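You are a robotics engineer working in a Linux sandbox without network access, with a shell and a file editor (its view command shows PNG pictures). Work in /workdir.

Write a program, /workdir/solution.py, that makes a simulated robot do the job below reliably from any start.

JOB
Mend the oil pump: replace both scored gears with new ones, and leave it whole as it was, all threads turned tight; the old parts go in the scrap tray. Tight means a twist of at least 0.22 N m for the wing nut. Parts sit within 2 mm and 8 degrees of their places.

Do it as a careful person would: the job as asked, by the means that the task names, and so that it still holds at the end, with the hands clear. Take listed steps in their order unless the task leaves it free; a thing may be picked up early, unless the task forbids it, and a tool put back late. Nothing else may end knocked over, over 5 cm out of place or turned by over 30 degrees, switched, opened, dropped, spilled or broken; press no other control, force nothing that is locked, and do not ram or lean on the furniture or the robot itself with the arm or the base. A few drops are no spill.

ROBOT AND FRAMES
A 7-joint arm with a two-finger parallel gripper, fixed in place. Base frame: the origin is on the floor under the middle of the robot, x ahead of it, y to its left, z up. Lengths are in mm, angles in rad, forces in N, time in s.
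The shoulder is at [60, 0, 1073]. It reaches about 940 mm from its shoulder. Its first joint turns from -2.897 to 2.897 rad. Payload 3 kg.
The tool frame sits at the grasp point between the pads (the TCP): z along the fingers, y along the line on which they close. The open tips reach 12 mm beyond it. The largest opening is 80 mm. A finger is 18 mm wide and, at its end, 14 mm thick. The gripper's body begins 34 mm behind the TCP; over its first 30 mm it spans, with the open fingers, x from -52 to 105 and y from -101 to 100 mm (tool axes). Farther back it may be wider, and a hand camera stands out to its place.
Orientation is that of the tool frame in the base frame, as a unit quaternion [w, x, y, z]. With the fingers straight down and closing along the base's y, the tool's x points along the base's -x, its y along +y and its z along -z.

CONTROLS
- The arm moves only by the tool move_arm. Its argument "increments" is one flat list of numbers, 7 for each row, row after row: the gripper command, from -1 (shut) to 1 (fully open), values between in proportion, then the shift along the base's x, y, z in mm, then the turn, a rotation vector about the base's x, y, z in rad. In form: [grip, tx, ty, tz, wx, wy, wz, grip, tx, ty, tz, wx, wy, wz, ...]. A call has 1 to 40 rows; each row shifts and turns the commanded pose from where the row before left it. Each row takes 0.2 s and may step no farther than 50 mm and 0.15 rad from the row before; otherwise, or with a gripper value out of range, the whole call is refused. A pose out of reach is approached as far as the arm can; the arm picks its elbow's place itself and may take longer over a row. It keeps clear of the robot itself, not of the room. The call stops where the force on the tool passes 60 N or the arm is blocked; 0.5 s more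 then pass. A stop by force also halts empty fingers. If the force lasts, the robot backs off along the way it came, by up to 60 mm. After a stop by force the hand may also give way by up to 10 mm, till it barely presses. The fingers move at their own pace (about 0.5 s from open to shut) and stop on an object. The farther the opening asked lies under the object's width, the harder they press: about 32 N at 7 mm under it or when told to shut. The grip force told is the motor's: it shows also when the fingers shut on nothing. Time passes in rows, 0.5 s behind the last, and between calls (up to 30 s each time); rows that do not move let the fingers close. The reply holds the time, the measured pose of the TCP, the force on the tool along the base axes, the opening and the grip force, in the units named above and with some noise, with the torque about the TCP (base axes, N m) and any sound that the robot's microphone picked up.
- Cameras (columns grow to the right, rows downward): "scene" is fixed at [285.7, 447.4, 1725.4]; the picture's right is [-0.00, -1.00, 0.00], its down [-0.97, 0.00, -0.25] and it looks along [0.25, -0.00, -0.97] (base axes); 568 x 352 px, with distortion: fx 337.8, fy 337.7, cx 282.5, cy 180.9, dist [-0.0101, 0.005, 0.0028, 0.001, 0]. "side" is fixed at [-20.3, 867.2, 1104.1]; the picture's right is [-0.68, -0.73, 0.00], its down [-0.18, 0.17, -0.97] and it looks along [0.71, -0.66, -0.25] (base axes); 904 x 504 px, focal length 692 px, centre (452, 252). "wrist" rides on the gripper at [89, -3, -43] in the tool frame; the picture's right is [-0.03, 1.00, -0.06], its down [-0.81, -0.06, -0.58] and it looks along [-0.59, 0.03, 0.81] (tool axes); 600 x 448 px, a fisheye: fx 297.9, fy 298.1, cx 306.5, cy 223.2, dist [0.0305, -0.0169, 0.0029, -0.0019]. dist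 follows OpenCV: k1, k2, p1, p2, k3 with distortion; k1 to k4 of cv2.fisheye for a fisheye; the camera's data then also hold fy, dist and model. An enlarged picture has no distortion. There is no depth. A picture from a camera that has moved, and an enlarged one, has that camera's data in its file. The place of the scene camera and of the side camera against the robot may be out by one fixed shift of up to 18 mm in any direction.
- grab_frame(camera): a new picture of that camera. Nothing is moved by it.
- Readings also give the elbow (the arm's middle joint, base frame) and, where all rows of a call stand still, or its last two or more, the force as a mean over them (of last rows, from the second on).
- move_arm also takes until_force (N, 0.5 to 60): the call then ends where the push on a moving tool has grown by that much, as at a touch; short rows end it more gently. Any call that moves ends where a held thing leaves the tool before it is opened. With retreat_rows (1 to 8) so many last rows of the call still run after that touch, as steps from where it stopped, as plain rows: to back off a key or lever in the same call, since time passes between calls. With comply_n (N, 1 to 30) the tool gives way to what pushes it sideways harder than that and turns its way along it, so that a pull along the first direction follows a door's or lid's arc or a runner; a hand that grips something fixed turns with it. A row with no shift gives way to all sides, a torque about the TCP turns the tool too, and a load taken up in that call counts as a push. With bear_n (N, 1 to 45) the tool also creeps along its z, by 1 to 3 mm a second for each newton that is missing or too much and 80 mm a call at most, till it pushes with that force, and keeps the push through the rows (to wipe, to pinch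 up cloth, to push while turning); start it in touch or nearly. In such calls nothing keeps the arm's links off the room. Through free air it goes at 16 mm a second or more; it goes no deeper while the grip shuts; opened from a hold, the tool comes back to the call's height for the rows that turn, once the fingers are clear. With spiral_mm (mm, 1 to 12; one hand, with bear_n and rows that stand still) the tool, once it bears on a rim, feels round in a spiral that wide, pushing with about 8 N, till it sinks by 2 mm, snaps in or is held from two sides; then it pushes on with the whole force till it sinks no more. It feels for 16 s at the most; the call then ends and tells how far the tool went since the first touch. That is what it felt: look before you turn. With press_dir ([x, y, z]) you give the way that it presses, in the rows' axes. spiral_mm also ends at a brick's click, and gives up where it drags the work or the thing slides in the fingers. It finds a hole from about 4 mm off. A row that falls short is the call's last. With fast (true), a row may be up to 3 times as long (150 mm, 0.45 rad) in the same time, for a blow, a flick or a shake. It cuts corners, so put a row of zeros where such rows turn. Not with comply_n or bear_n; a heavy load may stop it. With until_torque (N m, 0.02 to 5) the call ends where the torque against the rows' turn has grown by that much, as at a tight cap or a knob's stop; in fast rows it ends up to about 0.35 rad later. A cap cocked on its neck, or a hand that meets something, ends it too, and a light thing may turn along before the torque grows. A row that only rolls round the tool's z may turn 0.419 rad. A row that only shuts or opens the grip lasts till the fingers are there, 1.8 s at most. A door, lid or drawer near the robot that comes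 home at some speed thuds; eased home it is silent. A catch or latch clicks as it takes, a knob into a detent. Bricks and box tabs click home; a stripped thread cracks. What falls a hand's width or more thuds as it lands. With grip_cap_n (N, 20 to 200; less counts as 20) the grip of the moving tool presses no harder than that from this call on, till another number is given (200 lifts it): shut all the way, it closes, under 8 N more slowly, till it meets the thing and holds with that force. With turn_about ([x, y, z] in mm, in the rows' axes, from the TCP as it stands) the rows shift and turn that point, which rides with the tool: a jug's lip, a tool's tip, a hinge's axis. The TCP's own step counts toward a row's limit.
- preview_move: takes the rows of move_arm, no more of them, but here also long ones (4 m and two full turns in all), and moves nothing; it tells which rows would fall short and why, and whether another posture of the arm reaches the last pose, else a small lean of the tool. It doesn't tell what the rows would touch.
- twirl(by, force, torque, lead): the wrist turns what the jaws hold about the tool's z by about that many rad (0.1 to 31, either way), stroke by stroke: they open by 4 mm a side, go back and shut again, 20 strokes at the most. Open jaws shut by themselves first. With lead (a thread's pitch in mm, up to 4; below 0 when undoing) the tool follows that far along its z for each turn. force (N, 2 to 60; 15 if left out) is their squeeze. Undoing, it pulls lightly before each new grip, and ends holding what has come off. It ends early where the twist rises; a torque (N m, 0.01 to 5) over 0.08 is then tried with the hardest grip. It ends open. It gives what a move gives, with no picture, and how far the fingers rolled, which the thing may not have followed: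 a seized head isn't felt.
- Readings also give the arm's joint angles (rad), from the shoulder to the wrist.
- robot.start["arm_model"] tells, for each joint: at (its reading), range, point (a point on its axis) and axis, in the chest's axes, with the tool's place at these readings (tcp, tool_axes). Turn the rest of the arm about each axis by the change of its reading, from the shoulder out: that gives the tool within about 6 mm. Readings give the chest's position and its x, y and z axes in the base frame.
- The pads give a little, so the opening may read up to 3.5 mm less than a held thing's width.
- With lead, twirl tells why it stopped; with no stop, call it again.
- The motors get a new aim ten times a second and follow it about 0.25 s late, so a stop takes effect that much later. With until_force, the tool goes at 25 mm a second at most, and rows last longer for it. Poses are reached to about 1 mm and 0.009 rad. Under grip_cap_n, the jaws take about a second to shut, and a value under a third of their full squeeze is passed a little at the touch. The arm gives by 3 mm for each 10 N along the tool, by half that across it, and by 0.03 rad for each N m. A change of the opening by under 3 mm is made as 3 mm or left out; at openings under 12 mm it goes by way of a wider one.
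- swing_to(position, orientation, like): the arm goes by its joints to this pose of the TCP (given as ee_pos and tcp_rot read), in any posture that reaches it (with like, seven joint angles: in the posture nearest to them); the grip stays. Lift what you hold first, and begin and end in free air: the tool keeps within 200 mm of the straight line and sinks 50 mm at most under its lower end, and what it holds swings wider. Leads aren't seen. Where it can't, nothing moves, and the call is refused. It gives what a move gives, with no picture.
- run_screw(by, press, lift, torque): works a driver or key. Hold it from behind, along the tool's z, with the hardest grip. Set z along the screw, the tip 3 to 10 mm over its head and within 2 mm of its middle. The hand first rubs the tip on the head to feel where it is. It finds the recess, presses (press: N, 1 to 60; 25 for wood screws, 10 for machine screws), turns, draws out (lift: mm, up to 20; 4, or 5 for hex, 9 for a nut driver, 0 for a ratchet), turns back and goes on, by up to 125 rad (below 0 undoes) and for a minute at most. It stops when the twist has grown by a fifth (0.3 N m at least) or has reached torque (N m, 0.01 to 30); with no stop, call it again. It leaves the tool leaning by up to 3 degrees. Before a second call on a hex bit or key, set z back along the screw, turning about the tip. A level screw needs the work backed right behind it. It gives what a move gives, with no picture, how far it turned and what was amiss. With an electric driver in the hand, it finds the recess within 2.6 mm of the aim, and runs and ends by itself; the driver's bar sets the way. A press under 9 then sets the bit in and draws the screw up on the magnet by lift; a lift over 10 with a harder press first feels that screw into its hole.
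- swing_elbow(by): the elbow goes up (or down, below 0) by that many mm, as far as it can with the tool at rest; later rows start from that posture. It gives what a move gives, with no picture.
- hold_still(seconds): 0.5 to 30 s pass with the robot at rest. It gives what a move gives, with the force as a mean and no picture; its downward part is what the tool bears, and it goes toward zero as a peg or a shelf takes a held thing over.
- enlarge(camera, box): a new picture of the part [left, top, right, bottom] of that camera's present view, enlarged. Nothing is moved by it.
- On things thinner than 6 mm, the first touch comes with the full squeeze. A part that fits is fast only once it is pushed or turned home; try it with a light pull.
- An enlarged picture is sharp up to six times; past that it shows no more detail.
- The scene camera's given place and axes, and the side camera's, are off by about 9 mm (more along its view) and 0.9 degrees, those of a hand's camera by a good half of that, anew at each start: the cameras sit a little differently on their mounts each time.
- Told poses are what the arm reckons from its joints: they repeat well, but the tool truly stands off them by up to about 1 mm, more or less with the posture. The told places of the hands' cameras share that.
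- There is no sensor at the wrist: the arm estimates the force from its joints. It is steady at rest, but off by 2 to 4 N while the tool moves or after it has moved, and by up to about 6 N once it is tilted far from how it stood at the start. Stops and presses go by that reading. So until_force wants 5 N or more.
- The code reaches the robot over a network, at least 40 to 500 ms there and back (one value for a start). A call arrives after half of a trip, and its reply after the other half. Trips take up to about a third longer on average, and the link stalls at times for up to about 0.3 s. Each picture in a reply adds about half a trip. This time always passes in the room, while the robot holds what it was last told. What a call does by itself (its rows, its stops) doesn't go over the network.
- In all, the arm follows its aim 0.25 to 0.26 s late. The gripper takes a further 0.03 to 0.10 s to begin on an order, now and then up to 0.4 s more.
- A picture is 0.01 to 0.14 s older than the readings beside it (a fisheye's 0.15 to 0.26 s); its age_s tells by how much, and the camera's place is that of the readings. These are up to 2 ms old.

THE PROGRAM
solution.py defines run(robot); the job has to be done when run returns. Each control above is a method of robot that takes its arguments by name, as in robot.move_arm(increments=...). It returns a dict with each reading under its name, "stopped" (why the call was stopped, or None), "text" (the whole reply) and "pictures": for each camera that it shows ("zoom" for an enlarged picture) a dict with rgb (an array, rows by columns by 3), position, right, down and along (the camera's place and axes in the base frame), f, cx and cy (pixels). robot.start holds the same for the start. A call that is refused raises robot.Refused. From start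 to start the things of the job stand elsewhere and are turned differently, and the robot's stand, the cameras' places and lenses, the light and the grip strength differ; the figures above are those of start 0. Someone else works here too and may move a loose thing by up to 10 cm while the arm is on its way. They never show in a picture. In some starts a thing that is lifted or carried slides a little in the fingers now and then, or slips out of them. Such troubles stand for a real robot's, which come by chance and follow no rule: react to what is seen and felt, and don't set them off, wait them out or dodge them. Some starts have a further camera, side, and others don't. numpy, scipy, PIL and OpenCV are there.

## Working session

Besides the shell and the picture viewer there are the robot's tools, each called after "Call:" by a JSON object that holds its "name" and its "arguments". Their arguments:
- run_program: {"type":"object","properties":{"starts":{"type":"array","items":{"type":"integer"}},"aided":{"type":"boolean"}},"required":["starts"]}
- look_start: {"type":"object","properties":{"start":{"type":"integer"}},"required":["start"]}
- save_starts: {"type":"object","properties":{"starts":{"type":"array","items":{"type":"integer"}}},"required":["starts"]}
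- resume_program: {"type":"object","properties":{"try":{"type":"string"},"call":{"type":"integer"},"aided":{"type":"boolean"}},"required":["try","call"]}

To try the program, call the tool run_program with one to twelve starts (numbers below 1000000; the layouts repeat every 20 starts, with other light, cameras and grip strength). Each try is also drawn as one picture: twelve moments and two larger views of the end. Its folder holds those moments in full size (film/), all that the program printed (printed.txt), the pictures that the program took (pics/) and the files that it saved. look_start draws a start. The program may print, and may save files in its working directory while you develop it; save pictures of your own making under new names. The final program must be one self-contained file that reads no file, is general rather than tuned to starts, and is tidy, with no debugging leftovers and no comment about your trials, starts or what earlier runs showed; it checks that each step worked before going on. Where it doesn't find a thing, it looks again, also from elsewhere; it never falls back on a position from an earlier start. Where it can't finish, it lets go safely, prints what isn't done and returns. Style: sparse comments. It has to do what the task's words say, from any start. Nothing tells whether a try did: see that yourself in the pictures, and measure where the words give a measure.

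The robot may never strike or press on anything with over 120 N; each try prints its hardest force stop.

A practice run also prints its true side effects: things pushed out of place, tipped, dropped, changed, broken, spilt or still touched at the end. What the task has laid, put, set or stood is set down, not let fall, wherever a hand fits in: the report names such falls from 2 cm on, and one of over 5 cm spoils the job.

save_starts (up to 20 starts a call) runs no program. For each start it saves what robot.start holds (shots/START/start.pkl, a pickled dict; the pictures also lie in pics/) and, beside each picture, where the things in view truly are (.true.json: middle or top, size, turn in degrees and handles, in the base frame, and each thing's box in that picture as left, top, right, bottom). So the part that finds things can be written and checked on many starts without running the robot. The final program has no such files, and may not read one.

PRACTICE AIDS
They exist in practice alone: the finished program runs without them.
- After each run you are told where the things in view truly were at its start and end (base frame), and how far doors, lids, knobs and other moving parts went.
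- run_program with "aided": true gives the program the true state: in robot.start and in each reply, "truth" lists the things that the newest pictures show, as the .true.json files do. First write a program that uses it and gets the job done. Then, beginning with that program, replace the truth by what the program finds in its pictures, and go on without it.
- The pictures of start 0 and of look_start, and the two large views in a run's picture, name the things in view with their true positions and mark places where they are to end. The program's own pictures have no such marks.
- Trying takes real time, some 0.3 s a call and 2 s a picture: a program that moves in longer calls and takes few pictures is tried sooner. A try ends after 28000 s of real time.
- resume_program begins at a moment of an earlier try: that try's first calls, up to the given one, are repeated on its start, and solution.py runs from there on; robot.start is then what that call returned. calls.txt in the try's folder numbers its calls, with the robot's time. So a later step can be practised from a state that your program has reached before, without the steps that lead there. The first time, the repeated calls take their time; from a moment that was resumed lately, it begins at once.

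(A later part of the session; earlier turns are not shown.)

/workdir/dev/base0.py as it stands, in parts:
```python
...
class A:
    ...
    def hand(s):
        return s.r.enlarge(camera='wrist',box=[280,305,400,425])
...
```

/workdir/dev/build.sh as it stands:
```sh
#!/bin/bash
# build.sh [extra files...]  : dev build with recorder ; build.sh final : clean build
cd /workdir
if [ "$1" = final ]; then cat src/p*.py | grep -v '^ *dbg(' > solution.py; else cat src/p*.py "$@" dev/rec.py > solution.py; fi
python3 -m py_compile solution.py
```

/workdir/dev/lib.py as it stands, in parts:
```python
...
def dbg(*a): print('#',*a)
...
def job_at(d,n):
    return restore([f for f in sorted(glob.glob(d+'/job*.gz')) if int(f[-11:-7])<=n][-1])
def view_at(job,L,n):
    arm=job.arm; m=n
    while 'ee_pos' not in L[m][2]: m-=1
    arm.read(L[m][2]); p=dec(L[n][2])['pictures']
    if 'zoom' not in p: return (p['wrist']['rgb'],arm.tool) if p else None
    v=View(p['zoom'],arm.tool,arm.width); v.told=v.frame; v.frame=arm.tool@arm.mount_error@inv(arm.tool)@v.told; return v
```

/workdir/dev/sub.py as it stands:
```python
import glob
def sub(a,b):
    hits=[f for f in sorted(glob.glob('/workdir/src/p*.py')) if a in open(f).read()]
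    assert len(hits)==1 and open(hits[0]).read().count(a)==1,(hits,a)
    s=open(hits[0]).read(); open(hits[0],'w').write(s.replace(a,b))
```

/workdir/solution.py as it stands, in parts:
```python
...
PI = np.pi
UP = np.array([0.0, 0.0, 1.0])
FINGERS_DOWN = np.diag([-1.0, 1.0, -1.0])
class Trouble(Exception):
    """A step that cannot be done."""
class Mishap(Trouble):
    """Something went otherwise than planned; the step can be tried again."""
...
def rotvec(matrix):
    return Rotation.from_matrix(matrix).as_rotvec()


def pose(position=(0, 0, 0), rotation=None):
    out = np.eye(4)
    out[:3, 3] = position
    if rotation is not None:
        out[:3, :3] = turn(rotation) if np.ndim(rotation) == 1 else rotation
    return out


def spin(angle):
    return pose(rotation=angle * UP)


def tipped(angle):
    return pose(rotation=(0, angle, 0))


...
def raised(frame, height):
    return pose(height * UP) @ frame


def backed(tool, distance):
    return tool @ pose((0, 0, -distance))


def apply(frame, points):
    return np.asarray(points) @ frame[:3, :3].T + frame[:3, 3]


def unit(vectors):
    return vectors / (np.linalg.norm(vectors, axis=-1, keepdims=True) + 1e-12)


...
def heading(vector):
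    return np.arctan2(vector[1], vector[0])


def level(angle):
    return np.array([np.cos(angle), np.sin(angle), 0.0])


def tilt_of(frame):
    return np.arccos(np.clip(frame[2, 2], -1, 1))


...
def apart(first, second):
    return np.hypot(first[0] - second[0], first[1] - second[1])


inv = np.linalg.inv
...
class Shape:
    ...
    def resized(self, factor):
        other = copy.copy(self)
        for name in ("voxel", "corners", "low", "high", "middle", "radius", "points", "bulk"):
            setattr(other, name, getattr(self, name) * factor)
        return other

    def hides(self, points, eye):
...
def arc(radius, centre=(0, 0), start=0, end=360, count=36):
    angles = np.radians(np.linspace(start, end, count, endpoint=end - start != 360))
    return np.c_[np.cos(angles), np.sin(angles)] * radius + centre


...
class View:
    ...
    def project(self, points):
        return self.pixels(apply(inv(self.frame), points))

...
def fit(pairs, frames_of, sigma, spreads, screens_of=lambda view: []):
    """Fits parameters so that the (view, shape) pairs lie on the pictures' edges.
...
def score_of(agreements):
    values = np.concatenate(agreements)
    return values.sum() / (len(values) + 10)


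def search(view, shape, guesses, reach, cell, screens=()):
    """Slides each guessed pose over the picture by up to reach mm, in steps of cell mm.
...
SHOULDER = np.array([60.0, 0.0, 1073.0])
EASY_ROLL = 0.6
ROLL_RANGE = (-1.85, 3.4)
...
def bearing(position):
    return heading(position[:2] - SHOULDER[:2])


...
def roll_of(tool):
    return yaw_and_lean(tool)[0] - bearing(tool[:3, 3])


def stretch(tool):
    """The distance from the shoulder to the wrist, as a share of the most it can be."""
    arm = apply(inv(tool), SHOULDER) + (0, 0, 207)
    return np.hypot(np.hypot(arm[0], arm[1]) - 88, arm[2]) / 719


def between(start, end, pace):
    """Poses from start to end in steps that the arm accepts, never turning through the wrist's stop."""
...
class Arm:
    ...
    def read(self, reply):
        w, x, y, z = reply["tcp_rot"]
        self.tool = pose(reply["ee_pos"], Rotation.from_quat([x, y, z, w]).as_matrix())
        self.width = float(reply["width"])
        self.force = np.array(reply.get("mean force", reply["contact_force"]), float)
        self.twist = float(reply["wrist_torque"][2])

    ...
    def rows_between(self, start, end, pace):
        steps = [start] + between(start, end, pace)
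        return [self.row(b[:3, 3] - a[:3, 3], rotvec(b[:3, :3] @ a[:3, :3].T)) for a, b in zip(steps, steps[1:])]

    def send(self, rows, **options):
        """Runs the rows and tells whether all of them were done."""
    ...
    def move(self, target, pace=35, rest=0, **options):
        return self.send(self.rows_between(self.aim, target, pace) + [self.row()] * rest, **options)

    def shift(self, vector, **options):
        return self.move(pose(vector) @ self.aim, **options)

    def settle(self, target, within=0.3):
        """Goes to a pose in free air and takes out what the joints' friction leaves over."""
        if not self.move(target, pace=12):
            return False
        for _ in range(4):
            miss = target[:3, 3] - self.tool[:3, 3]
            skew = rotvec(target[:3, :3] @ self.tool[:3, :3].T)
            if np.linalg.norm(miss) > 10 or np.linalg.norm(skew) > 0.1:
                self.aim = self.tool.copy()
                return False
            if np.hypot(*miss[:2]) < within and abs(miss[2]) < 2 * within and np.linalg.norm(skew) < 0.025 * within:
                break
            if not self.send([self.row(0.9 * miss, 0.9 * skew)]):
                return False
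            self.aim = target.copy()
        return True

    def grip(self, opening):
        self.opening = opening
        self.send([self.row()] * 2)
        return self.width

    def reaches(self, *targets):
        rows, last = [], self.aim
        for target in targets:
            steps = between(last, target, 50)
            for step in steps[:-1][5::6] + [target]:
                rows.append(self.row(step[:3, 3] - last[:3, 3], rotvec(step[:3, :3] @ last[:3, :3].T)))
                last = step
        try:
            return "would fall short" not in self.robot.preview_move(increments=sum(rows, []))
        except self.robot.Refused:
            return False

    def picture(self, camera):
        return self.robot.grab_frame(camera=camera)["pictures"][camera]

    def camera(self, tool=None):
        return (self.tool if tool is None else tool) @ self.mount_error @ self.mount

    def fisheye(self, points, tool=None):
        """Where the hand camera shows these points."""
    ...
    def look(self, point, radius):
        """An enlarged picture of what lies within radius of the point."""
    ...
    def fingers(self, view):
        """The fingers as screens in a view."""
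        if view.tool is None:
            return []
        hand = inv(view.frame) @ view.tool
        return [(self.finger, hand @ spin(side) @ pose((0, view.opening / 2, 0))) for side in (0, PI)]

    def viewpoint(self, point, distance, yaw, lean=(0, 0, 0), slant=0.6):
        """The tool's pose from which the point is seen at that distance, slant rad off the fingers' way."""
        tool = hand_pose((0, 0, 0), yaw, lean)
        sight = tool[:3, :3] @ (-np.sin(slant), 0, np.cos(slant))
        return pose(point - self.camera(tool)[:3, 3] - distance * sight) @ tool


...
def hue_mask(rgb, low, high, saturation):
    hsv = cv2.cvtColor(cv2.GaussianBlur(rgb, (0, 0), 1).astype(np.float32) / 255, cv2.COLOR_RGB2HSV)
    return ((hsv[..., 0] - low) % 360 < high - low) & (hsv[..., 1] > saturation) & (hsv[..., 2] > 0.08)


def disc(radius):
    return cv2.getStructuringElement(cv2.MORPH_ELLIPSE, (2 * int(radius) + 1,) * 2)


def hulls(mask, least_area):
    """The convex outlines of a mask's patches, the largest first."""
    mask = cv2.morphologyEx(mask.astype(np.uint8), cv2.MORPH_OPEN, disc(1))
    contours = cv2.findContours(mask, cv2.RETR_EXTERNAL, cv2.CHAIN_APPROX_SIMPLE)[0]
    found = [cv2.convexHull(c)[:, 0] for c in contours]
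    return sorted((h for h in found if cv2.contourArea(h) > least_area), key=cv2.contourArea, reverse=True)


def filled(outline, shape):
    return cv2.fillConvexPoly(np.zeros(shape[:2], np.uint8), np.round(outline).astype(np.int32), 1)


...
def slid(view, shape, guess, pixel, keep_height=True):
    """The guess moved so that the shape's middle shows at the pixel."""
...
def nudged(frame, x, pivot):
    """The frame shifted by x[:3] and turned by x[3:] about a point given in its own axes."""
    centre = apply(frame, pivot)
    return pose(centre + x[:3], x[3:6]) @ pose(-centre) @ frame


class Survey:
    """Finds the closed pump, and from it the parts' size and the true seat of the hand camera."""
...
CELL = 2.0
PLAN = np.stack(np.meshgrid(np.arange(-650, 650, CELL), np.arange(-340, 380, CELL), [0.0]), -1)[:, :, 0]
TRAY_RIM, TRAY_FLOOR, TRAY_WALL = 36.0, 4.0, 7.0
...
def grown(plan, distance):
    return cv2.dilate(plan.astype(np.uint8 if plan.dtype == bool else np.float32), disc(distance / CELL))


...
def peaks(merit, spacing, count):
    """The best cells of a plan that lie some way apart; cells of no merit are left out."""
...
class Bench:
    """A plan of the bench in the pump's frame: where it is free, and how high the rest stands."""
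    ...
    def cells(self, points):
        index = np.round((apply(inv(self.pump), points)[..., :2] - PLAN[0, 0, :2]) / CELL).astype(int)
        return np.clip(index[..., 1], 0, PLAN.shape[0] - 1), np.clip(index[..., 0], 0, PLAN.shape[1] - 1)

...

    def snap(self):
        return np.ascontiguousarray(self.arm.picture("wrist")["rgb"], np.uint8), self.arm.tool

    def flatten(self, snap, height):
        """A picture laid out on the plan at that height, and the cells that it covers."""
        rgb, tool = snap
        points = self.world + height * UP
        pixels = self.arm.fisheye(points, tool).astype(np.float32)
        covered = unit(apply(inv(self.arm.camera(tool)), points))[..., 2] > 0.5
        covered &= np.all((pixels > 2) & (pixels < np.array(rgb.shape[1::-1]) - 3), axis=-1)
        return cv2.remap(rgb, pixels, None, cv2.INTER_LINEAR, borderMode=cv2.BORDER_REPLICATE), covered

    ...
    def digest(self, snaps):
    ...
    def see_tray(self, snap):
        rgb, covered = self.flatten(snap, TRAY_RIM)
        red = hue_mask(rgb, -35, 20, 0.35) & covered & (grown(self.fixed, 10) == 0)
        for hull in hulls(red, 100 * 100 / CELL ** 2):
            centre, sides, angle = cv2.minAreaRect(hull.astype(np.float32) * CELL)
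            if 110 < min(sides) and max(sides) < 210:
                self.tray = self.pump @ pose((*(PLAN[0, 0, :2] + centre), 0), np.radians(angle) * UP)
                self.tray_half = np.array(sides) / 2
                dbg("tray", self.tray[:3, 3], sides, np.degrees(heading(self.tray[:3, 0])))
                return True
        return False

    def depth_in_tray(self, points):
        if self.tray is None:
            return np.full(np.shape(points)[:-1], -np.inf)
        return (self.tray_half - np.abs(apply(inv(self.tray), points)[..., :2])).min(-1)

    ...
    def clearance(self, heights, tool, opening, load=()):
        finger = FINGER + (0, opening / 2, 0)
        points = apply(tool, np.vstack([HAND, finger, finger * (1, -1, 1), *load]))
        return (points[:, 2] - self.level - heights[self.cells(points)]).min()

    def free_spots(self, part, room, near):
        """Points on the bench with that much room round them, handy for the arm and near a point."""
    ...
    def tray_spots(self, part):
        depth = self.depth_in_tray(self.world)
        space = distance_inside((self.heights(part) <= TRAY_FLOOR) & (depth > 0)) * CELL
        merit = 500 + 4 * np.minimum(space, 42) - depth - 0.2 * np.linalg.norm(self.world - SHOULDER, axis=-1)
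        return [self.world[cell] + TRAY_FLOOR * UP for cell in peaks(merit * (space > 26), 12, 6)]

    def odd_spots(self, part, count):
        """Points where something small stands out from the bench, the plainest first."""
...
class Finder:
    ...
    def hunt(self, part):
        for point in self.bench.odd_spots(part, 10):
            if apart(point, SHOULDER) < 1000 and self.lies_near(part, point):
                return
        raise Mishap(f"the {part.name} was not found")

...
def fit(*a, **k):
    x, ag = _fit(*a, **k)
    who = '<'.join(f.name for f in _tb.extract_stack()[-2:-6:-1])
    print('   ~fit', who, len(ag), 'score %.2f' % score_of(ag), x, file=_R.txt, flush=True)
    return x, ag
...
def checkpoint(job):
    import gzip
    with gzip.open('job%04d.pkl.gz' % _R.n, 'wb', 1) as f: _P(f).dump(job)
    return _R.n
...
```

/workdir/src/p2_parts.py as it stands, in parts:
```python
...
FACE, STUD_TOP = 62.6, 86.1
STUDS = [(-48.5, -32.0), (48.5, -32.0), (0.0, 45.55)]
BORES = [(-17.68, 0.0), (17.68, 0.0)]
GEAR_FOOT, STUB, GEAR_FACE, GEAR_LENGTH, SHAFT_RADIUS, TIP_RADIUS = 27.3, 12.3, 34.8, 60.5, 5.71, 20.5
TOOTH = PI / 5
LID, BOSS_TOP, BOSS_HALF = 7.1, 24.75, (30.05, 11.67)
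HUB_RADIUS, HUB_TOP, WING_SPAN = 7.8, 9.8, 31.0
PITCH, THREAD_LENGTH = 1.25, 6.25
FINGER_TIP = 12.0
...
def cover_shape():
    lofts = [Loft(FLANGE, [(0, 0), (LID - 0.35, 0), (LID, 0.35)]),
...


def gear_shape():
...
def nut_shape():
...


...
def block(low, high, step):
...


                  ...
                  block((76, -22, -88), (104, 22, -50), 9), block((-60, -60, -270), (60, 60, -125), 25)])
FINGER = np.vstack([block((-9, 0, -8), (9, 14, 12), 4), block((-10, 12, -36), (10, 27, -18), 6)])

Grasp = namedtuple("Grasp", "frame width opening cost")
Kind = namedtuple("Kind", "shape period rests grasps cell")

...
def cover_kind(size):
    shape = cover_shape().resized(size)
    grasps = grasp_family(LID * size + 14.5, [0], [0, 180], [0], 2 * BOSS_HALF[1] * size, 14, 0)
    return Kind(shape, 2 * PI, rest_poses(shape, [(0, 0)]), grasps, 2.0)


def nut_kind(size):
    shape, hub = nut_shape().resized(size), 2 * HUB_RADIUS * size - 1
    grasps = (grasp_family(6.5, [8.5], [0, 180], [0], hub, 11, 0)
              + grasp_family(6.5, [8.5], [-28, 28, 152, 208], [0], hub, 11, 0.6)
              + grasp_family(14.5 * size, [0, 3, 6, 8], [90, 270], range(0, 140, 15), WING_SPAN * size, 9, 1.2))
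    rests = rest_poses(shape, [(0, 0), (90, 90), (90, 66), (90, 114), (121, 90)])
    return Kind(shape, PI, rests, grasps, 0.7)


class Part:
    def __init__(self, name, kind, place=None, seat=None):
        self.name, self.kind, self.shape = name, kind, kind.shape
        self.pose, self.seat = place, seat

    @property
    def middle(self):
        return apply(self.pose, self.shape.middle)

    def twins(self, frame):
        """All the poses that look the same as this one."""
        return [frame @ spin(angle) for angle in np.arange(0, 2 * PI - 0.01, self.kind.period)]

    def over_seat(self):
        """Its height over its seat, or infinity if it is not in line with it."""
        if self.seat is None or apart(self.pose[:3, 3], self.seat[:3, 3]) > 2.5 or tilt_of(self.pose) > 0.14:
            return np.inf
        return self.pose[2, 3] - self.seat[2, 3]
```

```bash
cd /workdir && python3 - <<'E'
exec(open('dev/sub.py').read())
# --- parts
s=open('src/p2_parts.py').read()
a=s.index('FINGER = np.vstack'); b=s.index('class Part:')
s=s[:a]+'''FINGER = np.vstack([block((-9, 0, -8), (9, 14, FINGER_TIP), 4), block((-10, 12, -36), (10, 27, -18), 6)])
PAD_SPOTS = [(0, 0), (0, 4), (0, 7), (0, 9), (3, 4), (-3, 4), (5, 7), (-5, 7), (6.5, 9), (-6.5, 9)]

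Grasp = namedtuple("Grasp", "frame width opening cost")
Kind = namedtuple("Kind", "shape period rests grasps cell")


def grasp_family(height, spots, turns, pitches, width, cost):
    """Tool poses that bring a point of the part's axis to these spots of the pads; pitch adds to the cost."""
    return [Grasp(pose(height * UP, angle * UP) @ tipped(pitch) @ pose(rotation=FINGERS_DOWN) @ pose((-x, 0, -z)),
                  width, width + 11, cost + 3 * abs(pitch) + 0.05 * apart((x, z), spots[0]))
            for angle in np.radians(turns) for x, z in spots
            for pitch in np.radians(sorted({sign * p for p in pitches for sign in (-1, 1)}))]


def resting(shape, frame):
    """The frame moved so that the shape's middle is over the origin and its lowest point at height 0."""
    return pose(-np.r_[apply(frame, shape.middle)[:2], apply(frame, shape.corners)[:, 2].min()]) @ frame


def rest_poses(shape, attitudes):
    return [resting(shape, tipped(tilt) @ spin(phase)) for tilt, phase in np.radians(attitudes)]


def gear_kind(size):
    shape, turns = gear_shape().resized(size), range(0, 360, 18)
    face, shaft = GEAR_FACE * size, 2 * SHAFT_RADIUS * size
    grasps = (grasp_family(face + 14.5, PAD_SPOTS[:1], turns, [0], shaft, 0)
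              + grasp_family(face + 17, PAD_SPOTS[:1], turns, [25, 40, 55, 70], shaft, 0)
              + grasp_family(24 * size, PAD_SPOTS[:2], turns, [60, 75, 90, 105, 120], 2 * TIP_RADIUS * size, 0.8))
    return Kind(shape, TOOTH, rest_poses(shape, [(0, 0), (41, 18), (90, 18), (119, 18)]), grasps, 1.2)


def cover_kind(size):
    shape, boss = cover_shape().resized(size), 2 * BOSS_HALF[1] * size
    grasps = (grasp_family(LID * size + 14.5, PAD_SPOTS[:1], [0, 180], [0], boss, 0)
              + grasp_family(LID * size + 17, PAD_SPOTS[:1], [0, 180], [25], boss, 0))
    return Kind(shape, 2 * PI, rest_poses(shape, [(0, 0)]), grasps, 2.0)


def nut_kind(size):
    shape, hub = nut_shape().resized(size), 2 * HUB_RADIUS * size - 1
    grasps = (grasp_family(15, PAD_SPOTS[:1], [0, 180], [0], hub, 0)
              + grasp_family(15, PAD_SPOTS[:1], [-28, 28, 152, 208], [0], hub, 0.6)
              + grasp_family(14.5 * size, PAD_SPOTS, [90, 270], range(0, 140, 15), WING_SPAN * size, 1.2)
              + grasp_family(14.5 * size, PAD_SPOTS, [66, 114, 246, 294], range(45, 110, 15), WING_SPAN * size, 1.5))
    return Kind(shape, PI, rest_poses(shape, [(0, 0), (90, 90), (90, 66), (90, 114), (121, 90)]), grasps, 0.8)


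'''+s[b:]
open('src/p2_parts.py','w').write(s)
sub('''    def __init__(self, name, kind, place=None, seat=None):
        self.name, self.kind, self.shape = name, kind, kind.shape
        self.pose, self.seat = place, seat
''','''    def __init__(self, name, kind, place, seat, brown=None):
        self.name, self.kind, self.shape = name, kind, kind.shape
        self.pose, self.seat, self.brown = place, seat, brown
''')
sub('''        if self.seat is None or apart(''','''        if apart(''')
sub('''    def over_seat(self):''','''    def rough_grasps(self):
        """Ways to just get hold of it, for places where no proper grasp fits."""
        grasps, centre = [], pose(self.middle)
        for grasp in grasp_family(0, PAD_SPOTS, range(0, 360, 15), [0, 25, 45], 0, 9):
            frame = inv(self.pose) @ centre @ grasp.frame
            across = apply(inv(frame), self.shape.corners)[:, 1]
            if np.ptp(across) < 68:
                grasps.append(Grasp(frame @ pose((0, (across.min() + across.max()) / 2, 0)), np.ptp(across),
                                    np.ptp(across) + 9, grasp.cost + 0.05 * np.ptp(across)))
        return grasps

    def over_seat(self):''')
# --- arm
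sub('''        for _ in range(4):
            miss = target''','''        for _ in range(6):
            miss = target''')
sub("self.row(0.9 * miss, 0.9 * skew)","self.row(0.65 * miss, 0.65 * skew)")
sub('''    def reaches(self, *targets):''','''    def mean_twist(self):
        readings = []
        for _ in range(5):
            self.send([self.row()])
            readings.append(self.twist)
        return np.mean(readings)

    def raise_elbow(self):
        if abs(self.joints[2]) > 0.4:
            self.read(self.robot.swing_elbow(by=300))
            self.aim = self.tool.copy()

    def reaches(self, *targets):''')
sub('''        self.force = np.array(reply.get("mean force", reply["contact_force"]), float)
''','''        self.joints = reply["joint angles"]
''')
# --- bench
sub('''    def snap(self):
        return np.ascontiguousarray(self.arm.picture("wrist")["rgb"], np.uint8), self.arm.tool
''','''    def snap(self, held):
        """A picture of the hand camera, the pixels that a held part leaves free, and the tool's pose."""
        rgb = np.ascontiguousarray(self.arm.picture("wrist")["rgb"], np.uint8)
        free = np.pad(np.ones(np.subtract(rgb.shape[:2], 6), np.uint8), 3)
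        if held:
            outline = cv2.convexHull(self.arm.fisheye(apply(held.pose, held.shape.corners)).astype(np.float32))
            free[cv2.dilate(filled(outline, rgb.shape), disc(6)) > 0] = 0
        return rgb, free, self.arm.tool
''')
sub('''        rgb, tool = snap
''','''        rgb, free, tool = snap
''')
sub('''        covered &= np.all((pixels > 2) & (pixels < np.array(rgb.shape[1::-1]) - 3), axis=-1)
''','''        covered &= cv2.remap(free, pixels, None, cv2.INTER_NEAREST) > 0
''')
sub('''        rgb, covered = self.flatten(snap, TRAY_RIM)
        red = hue_mask(rgb, -35, 20, 0.35) & covered & (grown(self.fixed, 10) == 0)
        for hull in hulls(red, 100 * 100 / CELL ** 2):''','''        (rim, covered), (foot, foot_covered) = self.flatten(snap, TRAY_RIM), self.flatten(snap, 0)
        patches = [hulls(hue_mask(rgb, -35, 20, 0.35) & mask & (self.fixed == 0), 100 * 100 / CELL ** 2)
                   for rgb, mask in ((rim, covered), (foot, foot_covered))]
        if not all(patches):
            return False
        plan = filled(patches[0][0], PLAN.shape) & (filled(patches[1][0], PLAN.shape) | ~foot_covered)
        for hull in hulls(plan, 100 * 100 / CELL ** 2):''')
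sub('''        return (points[:, 2] - self.level - heights[self.cells(points)]).min()
''','''        return (points[:, 2] - self.level - heights[self.cells(points)]).min() - 1.5

    def levels_near(self, part, point):
        """The heights, roughly, of what a part could lie on near the point."""
        near = self.heights(part)[np.linalg.norm((self.world - point)[..., :2], axis=-1) < 30]
        bins = np.round(near[near < 100] / 22)
        return [np.median(near[near < 100][bins == b]) for b in np.unique(bins) if np.mean(bins == b) > 0.08] or [0]

    def raised_spots(self, part, point):
        """Points on the pump and other things near a place where a part fell, the nearest first."""
        distance = np.linalg.norm((self.world - point)[..., :2], axis=-1)
        heights = grown(self.heights(part), 10)
        return [self.world[cell] for cell in peaks((170 - distance) * (heights > 0) * (heights < 120), 45, 20)]
''')
E
cat > src/p7_handling.py <<'E'

# ---------------------------------------------------------------- moving about

APPROACH = 32.0
Option = namedtuple("Option", "cost tool opening choice")


class Pilot:
    """Picks poses that the arm can take and gets it there clear of the things on the bench."""

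    def __init__(self, arm, bench):
        self.arm, self.bench = arm, bench
        self.held, self.in_hand = None, None

    def choose(self, options, part=None, margin=0.0, most_lean=1.1):
        """The best option that is in reach and leaves the hand clear, or None."""
        ranked = []
        for option in options:
            lean = PI - tilt_of(option.tool)
            if lean < most_lean and stretch(option.tool) < 0.99 and ROLL_RANGE[0] < roll_of(option.tool) < ROLL_RANGE[1]:
                effort = (0.8 * lean + 1.5 * abs(option.tool[2, 1]) + 0.1 * abs(roll_of(option.tool) - 0.3)
                          + 12 * max(stretch(option.tool) - 0.96, 0))
                ranked.append((option.cost + effort, option))
        ranked.sort(key=lambda item: item[0])
        for clutter in (True, False):
            heights = grown(self.bench.heights(part, clutter), margin)
            roomy = grown(heights, 5)
            clear = ((cost + 0.4 * (self.bench.clearance(roomy, option.tool, option.opening) < margin), option)
                     for cost, option in ranked
                     if all(self.bench.clearance(heights, backed(option.tool, back), option.opening) > margin
                            for back in (0, 15, APPROACH)))
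            for _, option in sorted(itertools.islice(clear, 25), key=lambda item: item[0]):
                if self.arm.reaches(raised(option.tool, 60), option.tool):
                    return option
        return None

    def travel(self, target):
        """Up, across and down to the target; a held part is carried no higher than is needed."""
        arm, start = self.arm, self.arm.aim
        heights = grown(self.bench.heights(self.held), 14)
        load = [apply(self.in_hand, self.held.shape.corners)] if self.held else []
        needed = [step[2, 3] + 16 - self.bench.clearance(heights, step, arm.width, load)
                  for step in [start] + between(start, target, 10)]
        height = max(*needed, target[2, 3] if self.held else self.bench.level + 100, min(start[2, 3], target[2, 3]))
        way = [raised(end, max(height - end[2, 3], 0)) for end in (start, target)] + [target]
        rows = []
        for leg, pace in zip(zip([start] + way, way), (20, 35, 20)):
            if not np.allclose(*leg, atol=1e-3):
                rows += arm.rows_between(*leg, pace) + [arm.row()]
        done = arm.send(rows + [arm.row()])
        self.check_hold()
        if not done:
            raise Mishap("the arm was stopped on its way")

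    def check_hold(self):
        if self.held:
            self.held.pose = self.arm.tool @ self.in_hand
            if self.arm.width < 0.8:
                part, self.held = self.held, None
                raise Mishap(f"the {part.name} slipped out of the fingers")

    def hover(self, point, distance, yaw, slant):
        """Takes a wide picture of the bench round the point, from as near above it as the arm gets."""
        station = self.arm.viewpoint(point, distance, yaw, slant=slant)
        while stretch(station) > 0.97:
            station = pose(-10 * level(bearing(station[:3, 3]))) @ station
        room = self.bench.clearance(grown(self.bench.heights(self.held), 20), station, self.arm.width)
        self.travel(raised(station, max(60 - room, 0)))

    def scan(self):
        pump, snaps = self.bench.pump, []
        for x in (-270, 0, 270):
            self.hover(apply(pump, (x, -30, 0)), 420, heading(pump[:3, 1]), 0.4)
            snaps.append(self.bench.snap(self.held))
        self.bench.digest(snaps)


# ---------------------------------------------------------------- finding the parts

GOOD_FIT = 0.48


def best_of(fits):
    return max(fits, key=lambda item: item[0])


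def looks_brown(view, shape, frame):
    pixels = view.project(apply(frame, (shape.bulk[::5] + shape.middle) / 2))
    col, row = np.clip(pixels, 0, view.size - 1).astype(int).T
    red, _, blue = view.rgb[row, col].mean(0) + 1
    dbg("colour", np.log(red / blue))
    return bool(red > 1.55 * blue)


class Finder:
    def __init__(self, pilot):
        self.pilot, self.arm, self.bench = pilot, pilot.arm, pilot.bench
        self.views = []

    def others(self, part):
        return [(self.bench.housing, self.bench.pump)] + [
            (other.shape, other.pose) for other in self.bench.parts if other is not part and other.pose is not None]

    def screens(self, part, view):
        back = inv(view.frame)
        return self.arm.fingers(view) + [(shape, back @ frame) for shape, frame in self.others(part)]

    def inspect(self, part, point, radius, earlier=()):
        """Goes where the point shows well, from another side than in the earlier views, and looks."""
        arm, ahead = self.arm, bearing(point)
        sides = [unit(view.frame[:3, 3] - point) for view in earlier]
        marks = point + np.c_[arc(8, count=6), np.full(6, 6)]
        options = []
        for distance, roll, lean in itertools.product((170, 230, 320), np.arange(-1.3, 3, 0.7), (0, 0.35, 0.6)):
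            distance = max(distance, 2.4 * radius)
            tool = arm.viewpoint(point, distance, ahead + roll, -lean * level(ahead + PI / 2), slant=0.5)
            eye = arm.camera(tool)[:3, 3]
            hidden = np.any([shape.hides(apply(inv(frame), marks), apply(inv(frame), eye))
                             for shape, frame in self.others(part)], 0).mean()
            alike = sum(max(0.6 - np.linalg.norm(unit(eye - point) - side), 0) for side in sides)
            options.append(Option(distance / 150 + 3 * hidden + 4 * alike + 0.1 * abs(roll - roll_of(arm.aim)),
                                  tool, arm.width, None))
        best = self.pilot.choose(options, margin=14)
        if best is None:
            return None
        self.pilot.travel(best.tool)
        return arm.look(point, radius)

    def refine(self, part, guess, views, spreads=(2, 1.4, 1, 0.7, 0.5, 0.35)):
        middle = part.shape.middle
        x, agreement = fit([(view, part.shape) for view in views],
                           lambda x: [inv(view.frame) @ nudged(guess, x, middle) for view in views],
                           (6, 6, 6, 0.1, 0.1, 0.1), spreads, lambda view: self.screens(part, view))
        return score_of(agreement), nudged(guess, x, middle)

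    def spot(self, part, view, guesses, reach, keep_height=True):
        """The score and pose of the best guess, after sliding it over the view and fitting it."""
        found = search(view, part.shape, guesses, reach, part.kind.cell, self.screens(part, view))
        return best_of(self.refine(part, slid(view, part.shape, guess, pixel, keep_height), [view])
                       for _, guess, pixel in found[:2 + int(np.sqrt(len(found)) / 2)])

    def confirm(self, part, view, guesses, reach):
        """Tells whether the part shows in this view and in a second one; notes its pose if so."""
        if view is None:
            return False
        score, found = self.spot(part, view, guesses, reach)
        middle = apply(found, part.shape.middle)
        dbg("spot", part.name, round(score, 2), middle, np.degrees(tilt_of(found)).round(1), len(guesses))
        taken = any(other is not part and other.kind is part.kind and other.pose is not None
                    and np.linalg.norm(other.middle - middle) < 10 for other in self.bench.parts)
        if score < GOOD_FIT or taken or part.brown not in (None, looks_brown(view, part.shape, found)):
            return False
        views = [view, self.inspect(part, middle, part.shape.radius + 14, [view]) or view]
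        score, found = self.refine(part, found, views, (3, 2, 1.4, 1, 0.7, 0.5, 0.35))
        dbg("confirm", part.name, round(score, 2), apply(inv(self.bench.pump), found[:3, 3]), np.degrees(tilt_of(found)).round(1), np.degrees(heading((inv(self.bench.pump) @ found)[:3, 0])).round(1))
        if score > GOOD_FIT:
            part.pose, self.views = found, views
        return score > GOOD_FIT

    def is_at(self, part, place):
        view = self.inspect(part, apply(place, part.shape.middle), part.shape.radius + 22)
        turns = np.arange(0, part.kind.period, 3.5 / part.shape.radius)
        return self.confirm(part, view, [place @ spin(angle) for angle in turns], 12)

    def lies_near(self, part, point, anyhow=False):
        """Looks for the part round a point of the bench: in its poses of rest, or at any slant."""
        levels = self.bench.levels_near(part, point)
        view = self.inspect(part, point + (np.mean(levels) + 12) * UP, part.shape.radius + 52)
        step, rests = 3.5 * part.kind.cell / part.shape.radius, part.kind.rests
        if anyhow:
            step, period = 0.2, np.degrees(part.kind.period)
            tilts = np.arange(10, 45 if period > 200 else 175, 12)
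            rests = rests + rest_poses(part.shape, list(itertools.product(tilts, np.arange(0, period - 1, 18))))
        guesses = [pose(point + height * UP, angle * UP) @ rest for height in levels for rest in rests
                   for angle in (np.arange(0, part.kind.period, step) if tilt_of(rest) < 0.1
                                 else np.arange(0, 2 * PI, step))]
        return self.confirm(part, view, guesses, 45)

    def locate(self, part):
        """Finds the part: where it was last known, round about there, or anywhere on the bench."""
        if self.is_at(part, part.pose):
            return
        below = np.r_[part.middle[:2], self.bench.level]
        if apart(below, part.seat[:3, 3]) < 30 and self.is_at(part, part.seat):
            return
        if not self.lies_near(part, below):
            self.pilot.scan()
            self.hunt(part, below)

    def hunt(self, part, near):
        odd = [point for point in self.bench.odd_spots(part, 8) if apart(point, SHOULDER) < 1000]
        high = self.bench.raised_spots(part, near)
        tries = ([(point, False) for point in odd[:3]] + [(point, True) for point in high[:2] + odd[:2]]
                 + [(point, False) for point in odd[3:]] + [(point, True) for point in high[2:]])
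        if not any(self.lies_near(part, point, anyhow) for point, anyhow in tries):
            raise Mishap(f"the {part.name} was not found")

    def check_in_hand(self):
        """Measures how the held part sits in the fingers; False if it cannot be made out."""
        arm, pilot, part = self.arm, self.pilot, self.pilot.held
        pilot.check_hold()
        view = arm.look(part.middle, part.shape.radius + 18)
        sight = unit(part.middle - view.frame[:3, 3])
        for pitches, turns in ((np.linspace(-0.24, 0.24, 5), (0, -0.2, 0.2)),
                               (np.linspace(-1.5, 1.5, 21), np.arange(0, min(part.kind.period, PI), 0.21))):
            guesses = [pose(depth * sight) @ arm.tool @ tipped(pitch) @ pilot.in_hand @ spin(angle)
                       for depth in (0, -6, 6, 12) for pitch in pitches for angle in turns]
            score, found = self.spot(part, view, guesses, 16, keep_height=False)
            dbg("in hand", part.name, round(score, 2), apply(inv(arm.tool) @ found, part.shape.middle) - apply(pilot.in_hand, part.shape.middle), np.degrees(rotvec((inv(arm.tool) @ found @ inv(pilot.in_hand))[:3, :3])))
            if score > GOOD_FIT:
                part.pose = max(part.twins(found), key=lambda twin: np.sum(twin[:3, :3] * part.pose[:3, :3]))
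                pilot.in_hand = inv(arm.tool) @ part.pose
                return True
        return False

    def find_tray(self):
        bench, pilot = self.bench, self.pilot
        for _ in range(5):
            if bench.tray is not None:
                before = bench.tray[:3, 3]
                pilot.hover(before + TRAY_RIM * UP, 185, bearing(before), 0.45)
                if pilot.held:
                    self.check_in_hand()
                if bench.see_tray(bench.snap(pilot.held)):
                    if apart(before, bench.tray[:3, 3]) < 12:
                        return
                    continue
            pilot.scan()
        raise Mishap("the scrap tray was not found")


# ---------------------------------------------------------------- picking and placing

FEELS = [(0, 0, 0), (0, 0, 0), (0, 0, 0.04), (0, 0, -0.04), (0.9, 0, 0), (-0.9, 0, 0), (0, 0.9, 0), (0, -0.9, 0)]


class Hand:
    def __init__(self, finder):
        self.finder, self.pilot, self.arm, self.bench = finder, finder.pilot, finder.arm, finder.bench
        self.as_taken = None

    def pick_up(self, part, height):
        """Grips a part that has just been located and lifts it."""
        arm, pilot = self.arm, self.pilot

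        def best_grasp(grasps):
            return pilot.choose([Option(g.cost, part.pose @ g.frame, g.opening, g) for g in grasps], part)

        best = best_grasp(part.kind.grasps) or best_grasp(part.rough_grasps())
        if best is None:
            raise Mishap(f"the {part.name} cannot be gripped where it is")
        grasp = best.choice
        dbg("grasp", part.name, grasp.cost, np.degrees(PI - tilt_of(best.tool)).round(), roll_of(best.tool), stretch(best.tool))
        pilot.travel(backed(best.tool, APPROACH))
        arm.grip(grasp.opening)
        view = arm.look(part.middle, part.shape.radius + 12)
        score, found = self.finder.refine(part, part.pose, [view])
        if score < GOOD_FIT or np.linalg.norm(apply(found, part.shape.middle) - part.middle) > 4:
            raise Mishap(f"the {part.name} is no longer where it was")
        part.pose = self.finder.refine(part, found, self.finder.views + [view])[1]
        self.reach_in(part.pose @ grasp.frame, 0.6)
        if not 0.5 * grasp.width < arm.grip(0) < grasp.width + 4:
            arm.grip(grasp.opening)
            arm.move(backed(arm.aim, APPROACH), pace=10)
            raise Mishap(f"the fingers did not close on the {part.name} as they should")
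        self.hold(part, grasp, height)

    def reach_in(self, tool, within):
        arm = self.arm
        arm.settle(backed(tool, 22), within + 0.2)
        if not (arm.move(tool, pace=5, until_force=12) and arm.correct(tool, within)):
            arm.move(backed(tool, APPROACH), pace=10)
            raise Mishap("the open fingers met something")

    def hold(self, part, grasp, height):
        self.pilot.held, self.pilot.in_hand = part, inv(grasp.frame)
        self.as_taken = resting(part.shape, part.pose)
        done = self.arm.shift(height * UP, pace=5, until_force=45)
        self.pilot.check_hold()
        if not done:
            self.release()
            raise Mishap(f"the {part.name} does not come up")

    def release(self):
        arm, pilot = self.arm, self.pilot
        pilot.check_hold()
        pilot.held = None
        arm.grip(arm.width + 10)
        arm.move(backed(arm.aim, APPROACH), pace=8)

    def touch_down(self, tool, force=10):
        """Lowers the hand till it touches, 5 mm under that pose at most; returns its height over the pose."""
        arm = self.arm
        if arm.aim[2, 3] < tool[2, 3] + 4 or arm.move(raised(tool, 3), pace=3, until_force=force):
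            arm.move(raised(tool, -5), pace=1, until_force=7)
        self.pilot.check_hold()
        return arm.tool[2, 3] - tool[2, 3]

    def laying(self, spots):
        """The best way to lay the held part on one of the spots: as upright as the hand allows."""
        part, to_tool = self.pilot.held, inv(self.pilot.in_hand)
        rests = [(2 * tilt_of(rest), rest) for rest in part.kind.rests + part.kind.leanings] + [(7, self.as_taken)]
        options = []
        for cost, rest in rests:
            for twin in part.twins(rest) if tilt_of(rest) > 0.1 else [rest]:
                if abs((twin @ to_tool)[2, 1]) < 0.45:
                    for (rank, spot), angle in itertools.product(enumerate(spots), np.arange(24) * PI / 12):
                        place = pose(spot, angle * UP) @ twin
                        options.append(Option(cost + 0.1 * rank, place @ to_tool, self.arm.width + 10, place))
        best = self.pilot.choose(options, part)
        if best is None:
            raise Mishap(f"there is no room to set the {part.name} down")
        dbg("laying", part.name, np.degrees(tilt_of(best.choice)).round(), np.degrees(PI - tilt_of(best.tool)).round(), roll_of(best.tool), stretch(best.tool))
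        return best.choice

    def carry(self, plan, height):
        """Brings the held part over the place that plan gives, planning anew if it slides on the way."""
        pilot, part = self.pilot, self.pilot.held
        for _ in range(3):
            place = plan()
            if place is None:
                break
            pilot.travel(raised(place, height) @ inv(pilot.in_hand))
            expected = apply(part.pose, part.shape.corners)
            self.finder.check_in_hand()
            if np.abs(apply(part.pose, part.shape.corners) - expected).max() < 3:
                break
        return place

    def set_down(self, spots, height=18):
        place = self.carry(lambda: self.laying(spots), height)
        tool = place @ inv(self.pilot.in_hand)
        self.arm.move(raised(tool, height))
        if self.touch_down(tool) > 5:
            self.arm.shift(height * UP)
            self.bench.avoid(place[:3, 3])
            raise Mishap(f"the {self.pilot.held.name} met something on its way down")
        self.release()

    def park(self):
        part = self.pilot.held
        self.set_down(self.bench.free_spots(part, part.shape.radius / 2 + 55, part.middle))

    def insert(self, seat, entry, slack):
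        """Lowers the held part into its seat from entry mm above it; parks it if the grip does not suit."""
        arm, pilot, part = self.arm, self.pilot, self.pilot.held

        def plan():
            options = [Option(0, twin @ inv(pilot.in_hand), arm.width + 10, twin) for twin in seats]
            best = pilot.choose(options, part, most_lean=0.55)
            return best and best.choice

        seats = [seat @ spin(angle) for angle in np.arange(0, 2 * PI - 0.01, part.kind.seat_period)]
        seat = self.carry(plan, entry + 16)
        if seat is None:
            return self.park()
        for x, y, angle in FEELS:
            tool = pose((x, y, 0)) @ seat @ spin(angle) @ inv(pilot.in_hand)
            arm.settle(raised(tool, min(entry + 4, part.pose[2, 3] - seat[2, 3])))
            short = self.touch_down(tool, 16)
            dbg("insert", part.name, short)
            if short < slack:
                return self.release()
            arm.shift(5 * UP, pace=5, rest=2)
            if not self.finder.check_in_hand():
                break
        arm.move(raised(tool, entry + 16), pace=5)
        raise Mishap(f"the {part.name} does not go into its place")

E
cat > src/p8_job.py <<'E'

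# ---------------------------------------------------------------- wing nuts

TIGHT = 0.42
SHORTEST_THREAD = 4.0


class Threads:
    """Turns wing nuts by half turns, holding them by the hub and rising clear of the cover in between."""

    def __init__(self, hand):
        self.hand, self.arm, self.pilot = hand, hand.arm, hand.pilot

    def take(self, nut, way):
        """Grips the nut with the wrist wound back for a stroke that way; returns the stroke's angle."""
        arm, grasp = self.arm, nut.kind.grasps[0]
        end = bearing(nut.seat[:3, 3]) + EASY_ROLL + way * PI / 2
        angle = way * (0.6 + (way * (end - heading(nut.pose[:3, 0])) - 0.6) % PI)
        nut.pose = pose((*nut.seat[:2, 3], nut.pose[2, 3]), (end - angle) * UP)
        tool = nut.pose @ grasp.frame
        if np.linalg.norm(arm.aim[:3, 3] - tool[:3, 3]) > 30:
            self.pilot.travel(backed(tool, APPROACH))
            arm.opening = grasp.opening
        self.hand.reach_in(tool, 0.8)
        if abs(arm.grip(0) - grasp.width) > 3:
            self.let_go(nut)
            raise Mishap("the fingers did not close on a wing nut's hub")
        return angle

    def stroke(self, nut, angle, step, **options):
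        arm, before = self.arm, self.arm.tool
        count = int(abs(angle) / step) + 1
        done = arm.send([arm.row(PITCH * angle / (2 * PI) / count * UP, angle / count * UP)] * count, **options)
        turned = angle if done else roll_of(arm.tool) - roll_of(before)
        nut.pose = raised(nut.pose, PITCH * turned / (2 * PI)) @ spin(turned)
        return done

    def let_go(self, nut):
        self.arm.opening = nut.kind.grasps[0].opening
        self.arm.send([self.arm.row(), self.arm.row(11 * UP), self.arm.row(11 * UP)])

    def comes_off(self):
        """A light pull on the gripped nut."""
        arm, before = self.arm, self.arm.tool
        arm.shift(4 * UP, pace=2.1)
        if arm.tool[2, 3] - before[2, 3] > 2.5:
            return True
        arm.shift(-4 * UP)
        return False

    def undo(self, nut):
        """Unscrews the nut and lifts it off its stud."""
        while nut.over_seat() < 17:
            if not self.stroke(nut, self.take(nut, 1), 0.4):
                self.let_go(nut)
                raise Mishap("the hand was stopped while it turned a wing nut")
            dbg("undo", nut.over_seat())
            if nut.over_seat() > SHORTEST_THREAD and self.comes_off():
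                return self.hand.hold(nut, nut.kind.grasps[0], 16)
            self.let_go(nut)
        raise Mishap("a wing nut does not come off")

    def tighten(self, nut):
        """Runs the nut down and turns it till the measured twist is well over what counts as tight."""
        arm, idle = self.arm, [0.0]
        while nut.over_seat() > -1.8:
            angle = self.take(nut, -1)
            if len(idle) == 1:
                arm.shift(-1.2 * UP)
            idle.append(arm.twist)
            near = nut.over_seat() < 1.3 * PITCH
            stopped = not self.stroke(nut, angle, 0.12 if near else 0.4, until_torque=0.45)
            dbg("tighten", nut.over_seat(), stopped, arm.twist)
            for _ in range(10 if near or stopped else 0):
                twist = arm.mean_twist() - np.mean(idle)
                dbg("twist", twist, np.mean(idle), arm.width)
                if twist > TIGHT:
                    return self.let_go(nut)
                if twist < 0.1:
                    break
                self.stroke(nut, -0.12, 0.07)
            self.let_go(nut)
        raise Mishap("a wing nut does not get tight")


# ---------------------------------------------------------------- the job

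SEATED = 1.6


class Job:
    """Each step first looks at its part and returns True if all is as it should be; else it acts."""

    def __init__(self, robot):
        self.robot, self.arm, self.pilot = robot, Arm(robot), None
        self.tight = set()
        self.todo = ([("find the pump", self.find_pump), ("find the new gears", self.find_gears)]
                     + [(f"take off wing nut {i + 1}", self.take_off_nut, i) for i in range(3)]
                     + [("take off the cover", self.take_off_cover)]
                     + [(f"put scored gear {i + 1} in the scrap tray", self.scrap_gear, i) for i in range(2)]
                     + [(f"fit new gear {i + 1}", self.fit_gear, i) for i in range(2)]
                     + [("put the cover back", self.fit_cover)]
                     + [(f"fit and tighten wing nut {i + 1}", self.fit_nut, i) for i in range(3)]
                     + [(f"see that scored gear {i + 1} is still in the tray", self.scrap_gear, i) for i in range(2)])

    def find_pump(self):
        pump, size = Survey(self.arm).run()
        dbg("RESULT", pump[:3, 3], np.degrees(heading(pump[:3, 0])), size)
        self.size = size
        self.bench = Bench(self.arm, pump, size)
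        self.pilot = Pilot(self.arm, self.bench)
        self.finder = Finder(self.pilot)
        self.hand = Hand(self.finder)
        self.threads = Threads(self.hand)

        def seat(x, y, z, angle=0.0):
            return pump @ pose(size * np.array([x, y, z]), angle * UP)

        nut, gear = nut_kind(size), gear_kind(size)
        studs = [seat(*stud, FACE + LID) for stud in STUDS]
        bores = [seat(*bore, GEAR_FOOT, i * TOOTH / 2) for i, bore in enumerate(BORES)]
        self.cover = Part("cover", cover_kind(size), seat(0, 0, FACE), seat(0, 0, FACE))
        self.nuts = [Part("wing nut", nut, place, place) for place in studs]
        self.old = [Part("scored gear", gear, place, place, brown=True) for place in bores]
        self.new = [Part("new gear", gear, None, place, brown=False) for place in bores]
        self.bench.parts = [self.cover] + self.nuts + self.old + self.new
        return True

    def find_gears(self):
        self.pilot.scan()
        for gear in self.new:
            if gear.pose is None:
                self.finder.hunt(gear, self.bench.pump[:3, 3])
        return True

    def is_aside(self, part):
        return apart(part.middle, self.bench.pump[:3, 3]) > 130 and tilt_of(part.pose) < 0.2

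    def take_off_nut(self, index):
        nut = self.nuts[index]
        self.finder.locate(nut)
        if self.is_aside(nut):
            return True
        if nut.over_seat() < 14:
            self.threads.undo(nut)
        else:
            self.hand.pick_up(nut, 10)
        self.hand.park()
        return False

    def take_off_cover(self):
        self.finder.locate(self.cover)
        if self.is_aside(self.cover):
            return True
        self.hand.pick_up(self.cover, 32)
        self.hand.park()
        return False

    def scrap_gear(self, index):
        gear = self.old[index]
        if gear.over_seat() > SEATED:
            self.finder.find_tray()
        self.finder.locate(gear)
        if self.bench.depth_in_tray(gear.middle) > 20 and gear.middle[2] < self.bench.level + 45:
            return True
        self.hand.pick_up(gear, 40)
        self.finder.find_tray()
        self.hand.set_down(self.bench.tray_spots(gear), 45)
        return False

    def fit_gear(self, index):
        gear, mate = self.new[index], self.new[1 - index]
        self.finder.locate(gear)
        if gear.over_seat() < SEATED:
            return True
        mesh = heading(mate.seat[:3, 0]) - heading(mate.pose[:3, 0]) if mate.over_seat() < SEATED else 0.0
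        self.hand.pick_up(gear, 10)
        self.hand.insert(gear.seat @ spin(mesh), (FACE - GEAR_FOOT) * self.size, 2.5)
        return False

    def fit_cover(self):
        cover = self.cover
        self.finder.locate(cover)
        if cover.over_seat() < SEATED:
            return True
        self.hand.pick_up(cover, 10)
        self.hand.insert(cover.seat, (GEAR_FOOT + GEAR_LENGTH - FACE) * self.size, 2.5)
        return False

    def fit_nut(self, index):
        nut = self.nuts[index]
        self.finder.locate(nut)
        stud = (STUD_TOP - FACE - LID) * self.size
        if nut in self.tight:
            if nut.over_seat() < SEATED + 0.4:
                return True
            self.tight.remove(nut)
            self.threads.undo(nut)
        elif nut.over_seat() < stud - 3:
            self.threads.tighten(nut)
            self.tight.add(nut)
            return False
        else:
            self.hand.pick_up(nut, 10)
        self.hand.insert(raised(nut.seat, stud / 2), stud / 2, stud / 2 - 4)
        return False

    def work(self):
        while self.todo:
            name, step, *arguments = self.todo[0]
            dbg("STEP", name, checkpoint(self))
            self.attempt(step, arguments)
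            self.todo.pop(0)

    def attempt(self, step, arguments):
        mishaps = []
        for _ in range(14):
            try:
                if self.pilot and self.pilot.held:
                    self.hand.park()
                self.arm.raise_elbow()
                if step(*arguments):
                    return
            except (Mishap, self.robot.Refused) as mishap:
                dbg("MISHAP", mishap)
                mishaps.append(str(mishap))
                if mishaps.count(str(mishap)) > 3:
                    break
        raise Trouble(mishaps[-1] if mishaps else "it does not come out right")

    def withdraw(self):
        """Sets down what is still held and lifts the hand clear."""
        arm = self.arm
        if self.pilot is None:
            return
        if self.pilot.held:
            try:
                self.hand.park()
            except Trouble:
                arm.shift((self.bench.level + FINGER_TIP - arm.tool[2, 3]) * UP, pace=3, until_force=8)
                arm.grip(arm.width + 10)
        arm.shift(max(self.bench.level + 220 - arm.tool[2, 3], 0) * UP, pace=20)


def run(robot):
    job = Job(robot)
    try:
        job.work()
        print("The pump is mended.")
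    except Trouble as trouble:
        print(f"Stopped: {trouble}. Not done: " + "; ".join(name for name, *_ in job.todo) + ".")
    job.withdraw()
E
python3 - <<'E'
exec(open('/workdir/dev/sub.py').read())
sub('''        if not self.move(target, pace=12):
            return False
        for _ in range(6):''','''        return self.move(target, pace=12) and self.correct(target, within)

    def correct(self, target, within):
        for _ in range(6):''')
sub('"shape period rests grasps cell")','"shape period seat_period rests leanings grasps cell")')
sub("return Kind(shape, TOOTH, rest_poses(shape, [(0, 0), (41, 18), (90, 18), (119, 18)]), grasps, 1.2)","return Kind(shape, TOOTH, TOOTH, rest_poses(shape, [(0, 0), (41, 18), (90, 18), (119, 18)]), [], grasps, 1.2)")
sub("return Kind(shape, 2 * PI, rest_poses(shape, [(0, 0)]), grasps, 2.0)","return Kind(shape, 2 * PI, 2 * PI, rest_poses(shape, [(0, 0)]), [], grasps, 2.0)")
sub("    return Kind(shape, PI, rest_poses(shape, [(0, 0), (90, 90), (90, 66), (90, 114), (121, 90)]), grasps, 0.8)",
"""    rests = rest_poses(shape, [(0, 0), (90, 90), (90, 66), (90, 114), (121, 90)])
    leanings = rest_poses(shape, list(itertools.product((15, 30), (66, 90, 114))))
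    return Kind(shape, PI, PI / 6, rests, leanings, grasps, 0.8)""")
sub("PITCH, THREAD_LENGTH = 1.25, 6.25","PITCH = 1.25")
E
dev/build.sh; cat > /tmp/a.py <<'E'
exec(open('/workdir/dev/lib.py').read())
Kind=namedtuple("Kind", "shape period rests grasps cell")
for run,ns in (('014_start0',(25,27,29,352,396)),('014_start9',(477,508))):
  d,L=load(run)
  for n in ns:
    job=job_at(d,max(n,60)); s=view_at(job,L,n); b=job.bench
    g=job.old[0]; g.pose=job.arm.tool@inv(g.kind.grasps[0].frame); job.arm.picture=lambda c:{'rgb':s[0]}
    print(n,b.see_tray(b.snap(g if n>60 else None)))
E
python3 /tmp/a.py; python3 -m pyflakes solution.py 2>&1 | head
```

```text
# tray [810.12 151.09 739.65] (131.8661346435547, 156.31631469726562) 24.992842555120195
25 True
# tray [812.65 144.69 739.65] (133.23974609375, 170.05235290527344) 24.992842555120195
27 True
# tray [812.04 144.7  739.65] (133.78916931152344, 171.15122985839844) 24.992842555120195
29 True
# tray [810.76 145.17 739.65] (134.61334228515625, 170.8765411376953) 24.992842555120195
352 True
# tray [810.41 145.04 739.65] (136.68136596679688, 171.66998291015625) 24.54869735248348
396 True
# tray [729.67 183.05 731.84] (170.02256774902344, 121.33065795898438) -44.80594112062124
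477 True
# tray [729.11 182.96 731.84] (169.62344360351562, 121.46369934082031) -44.80594112062124
508 True
python3.13: No module named pyflakes
```

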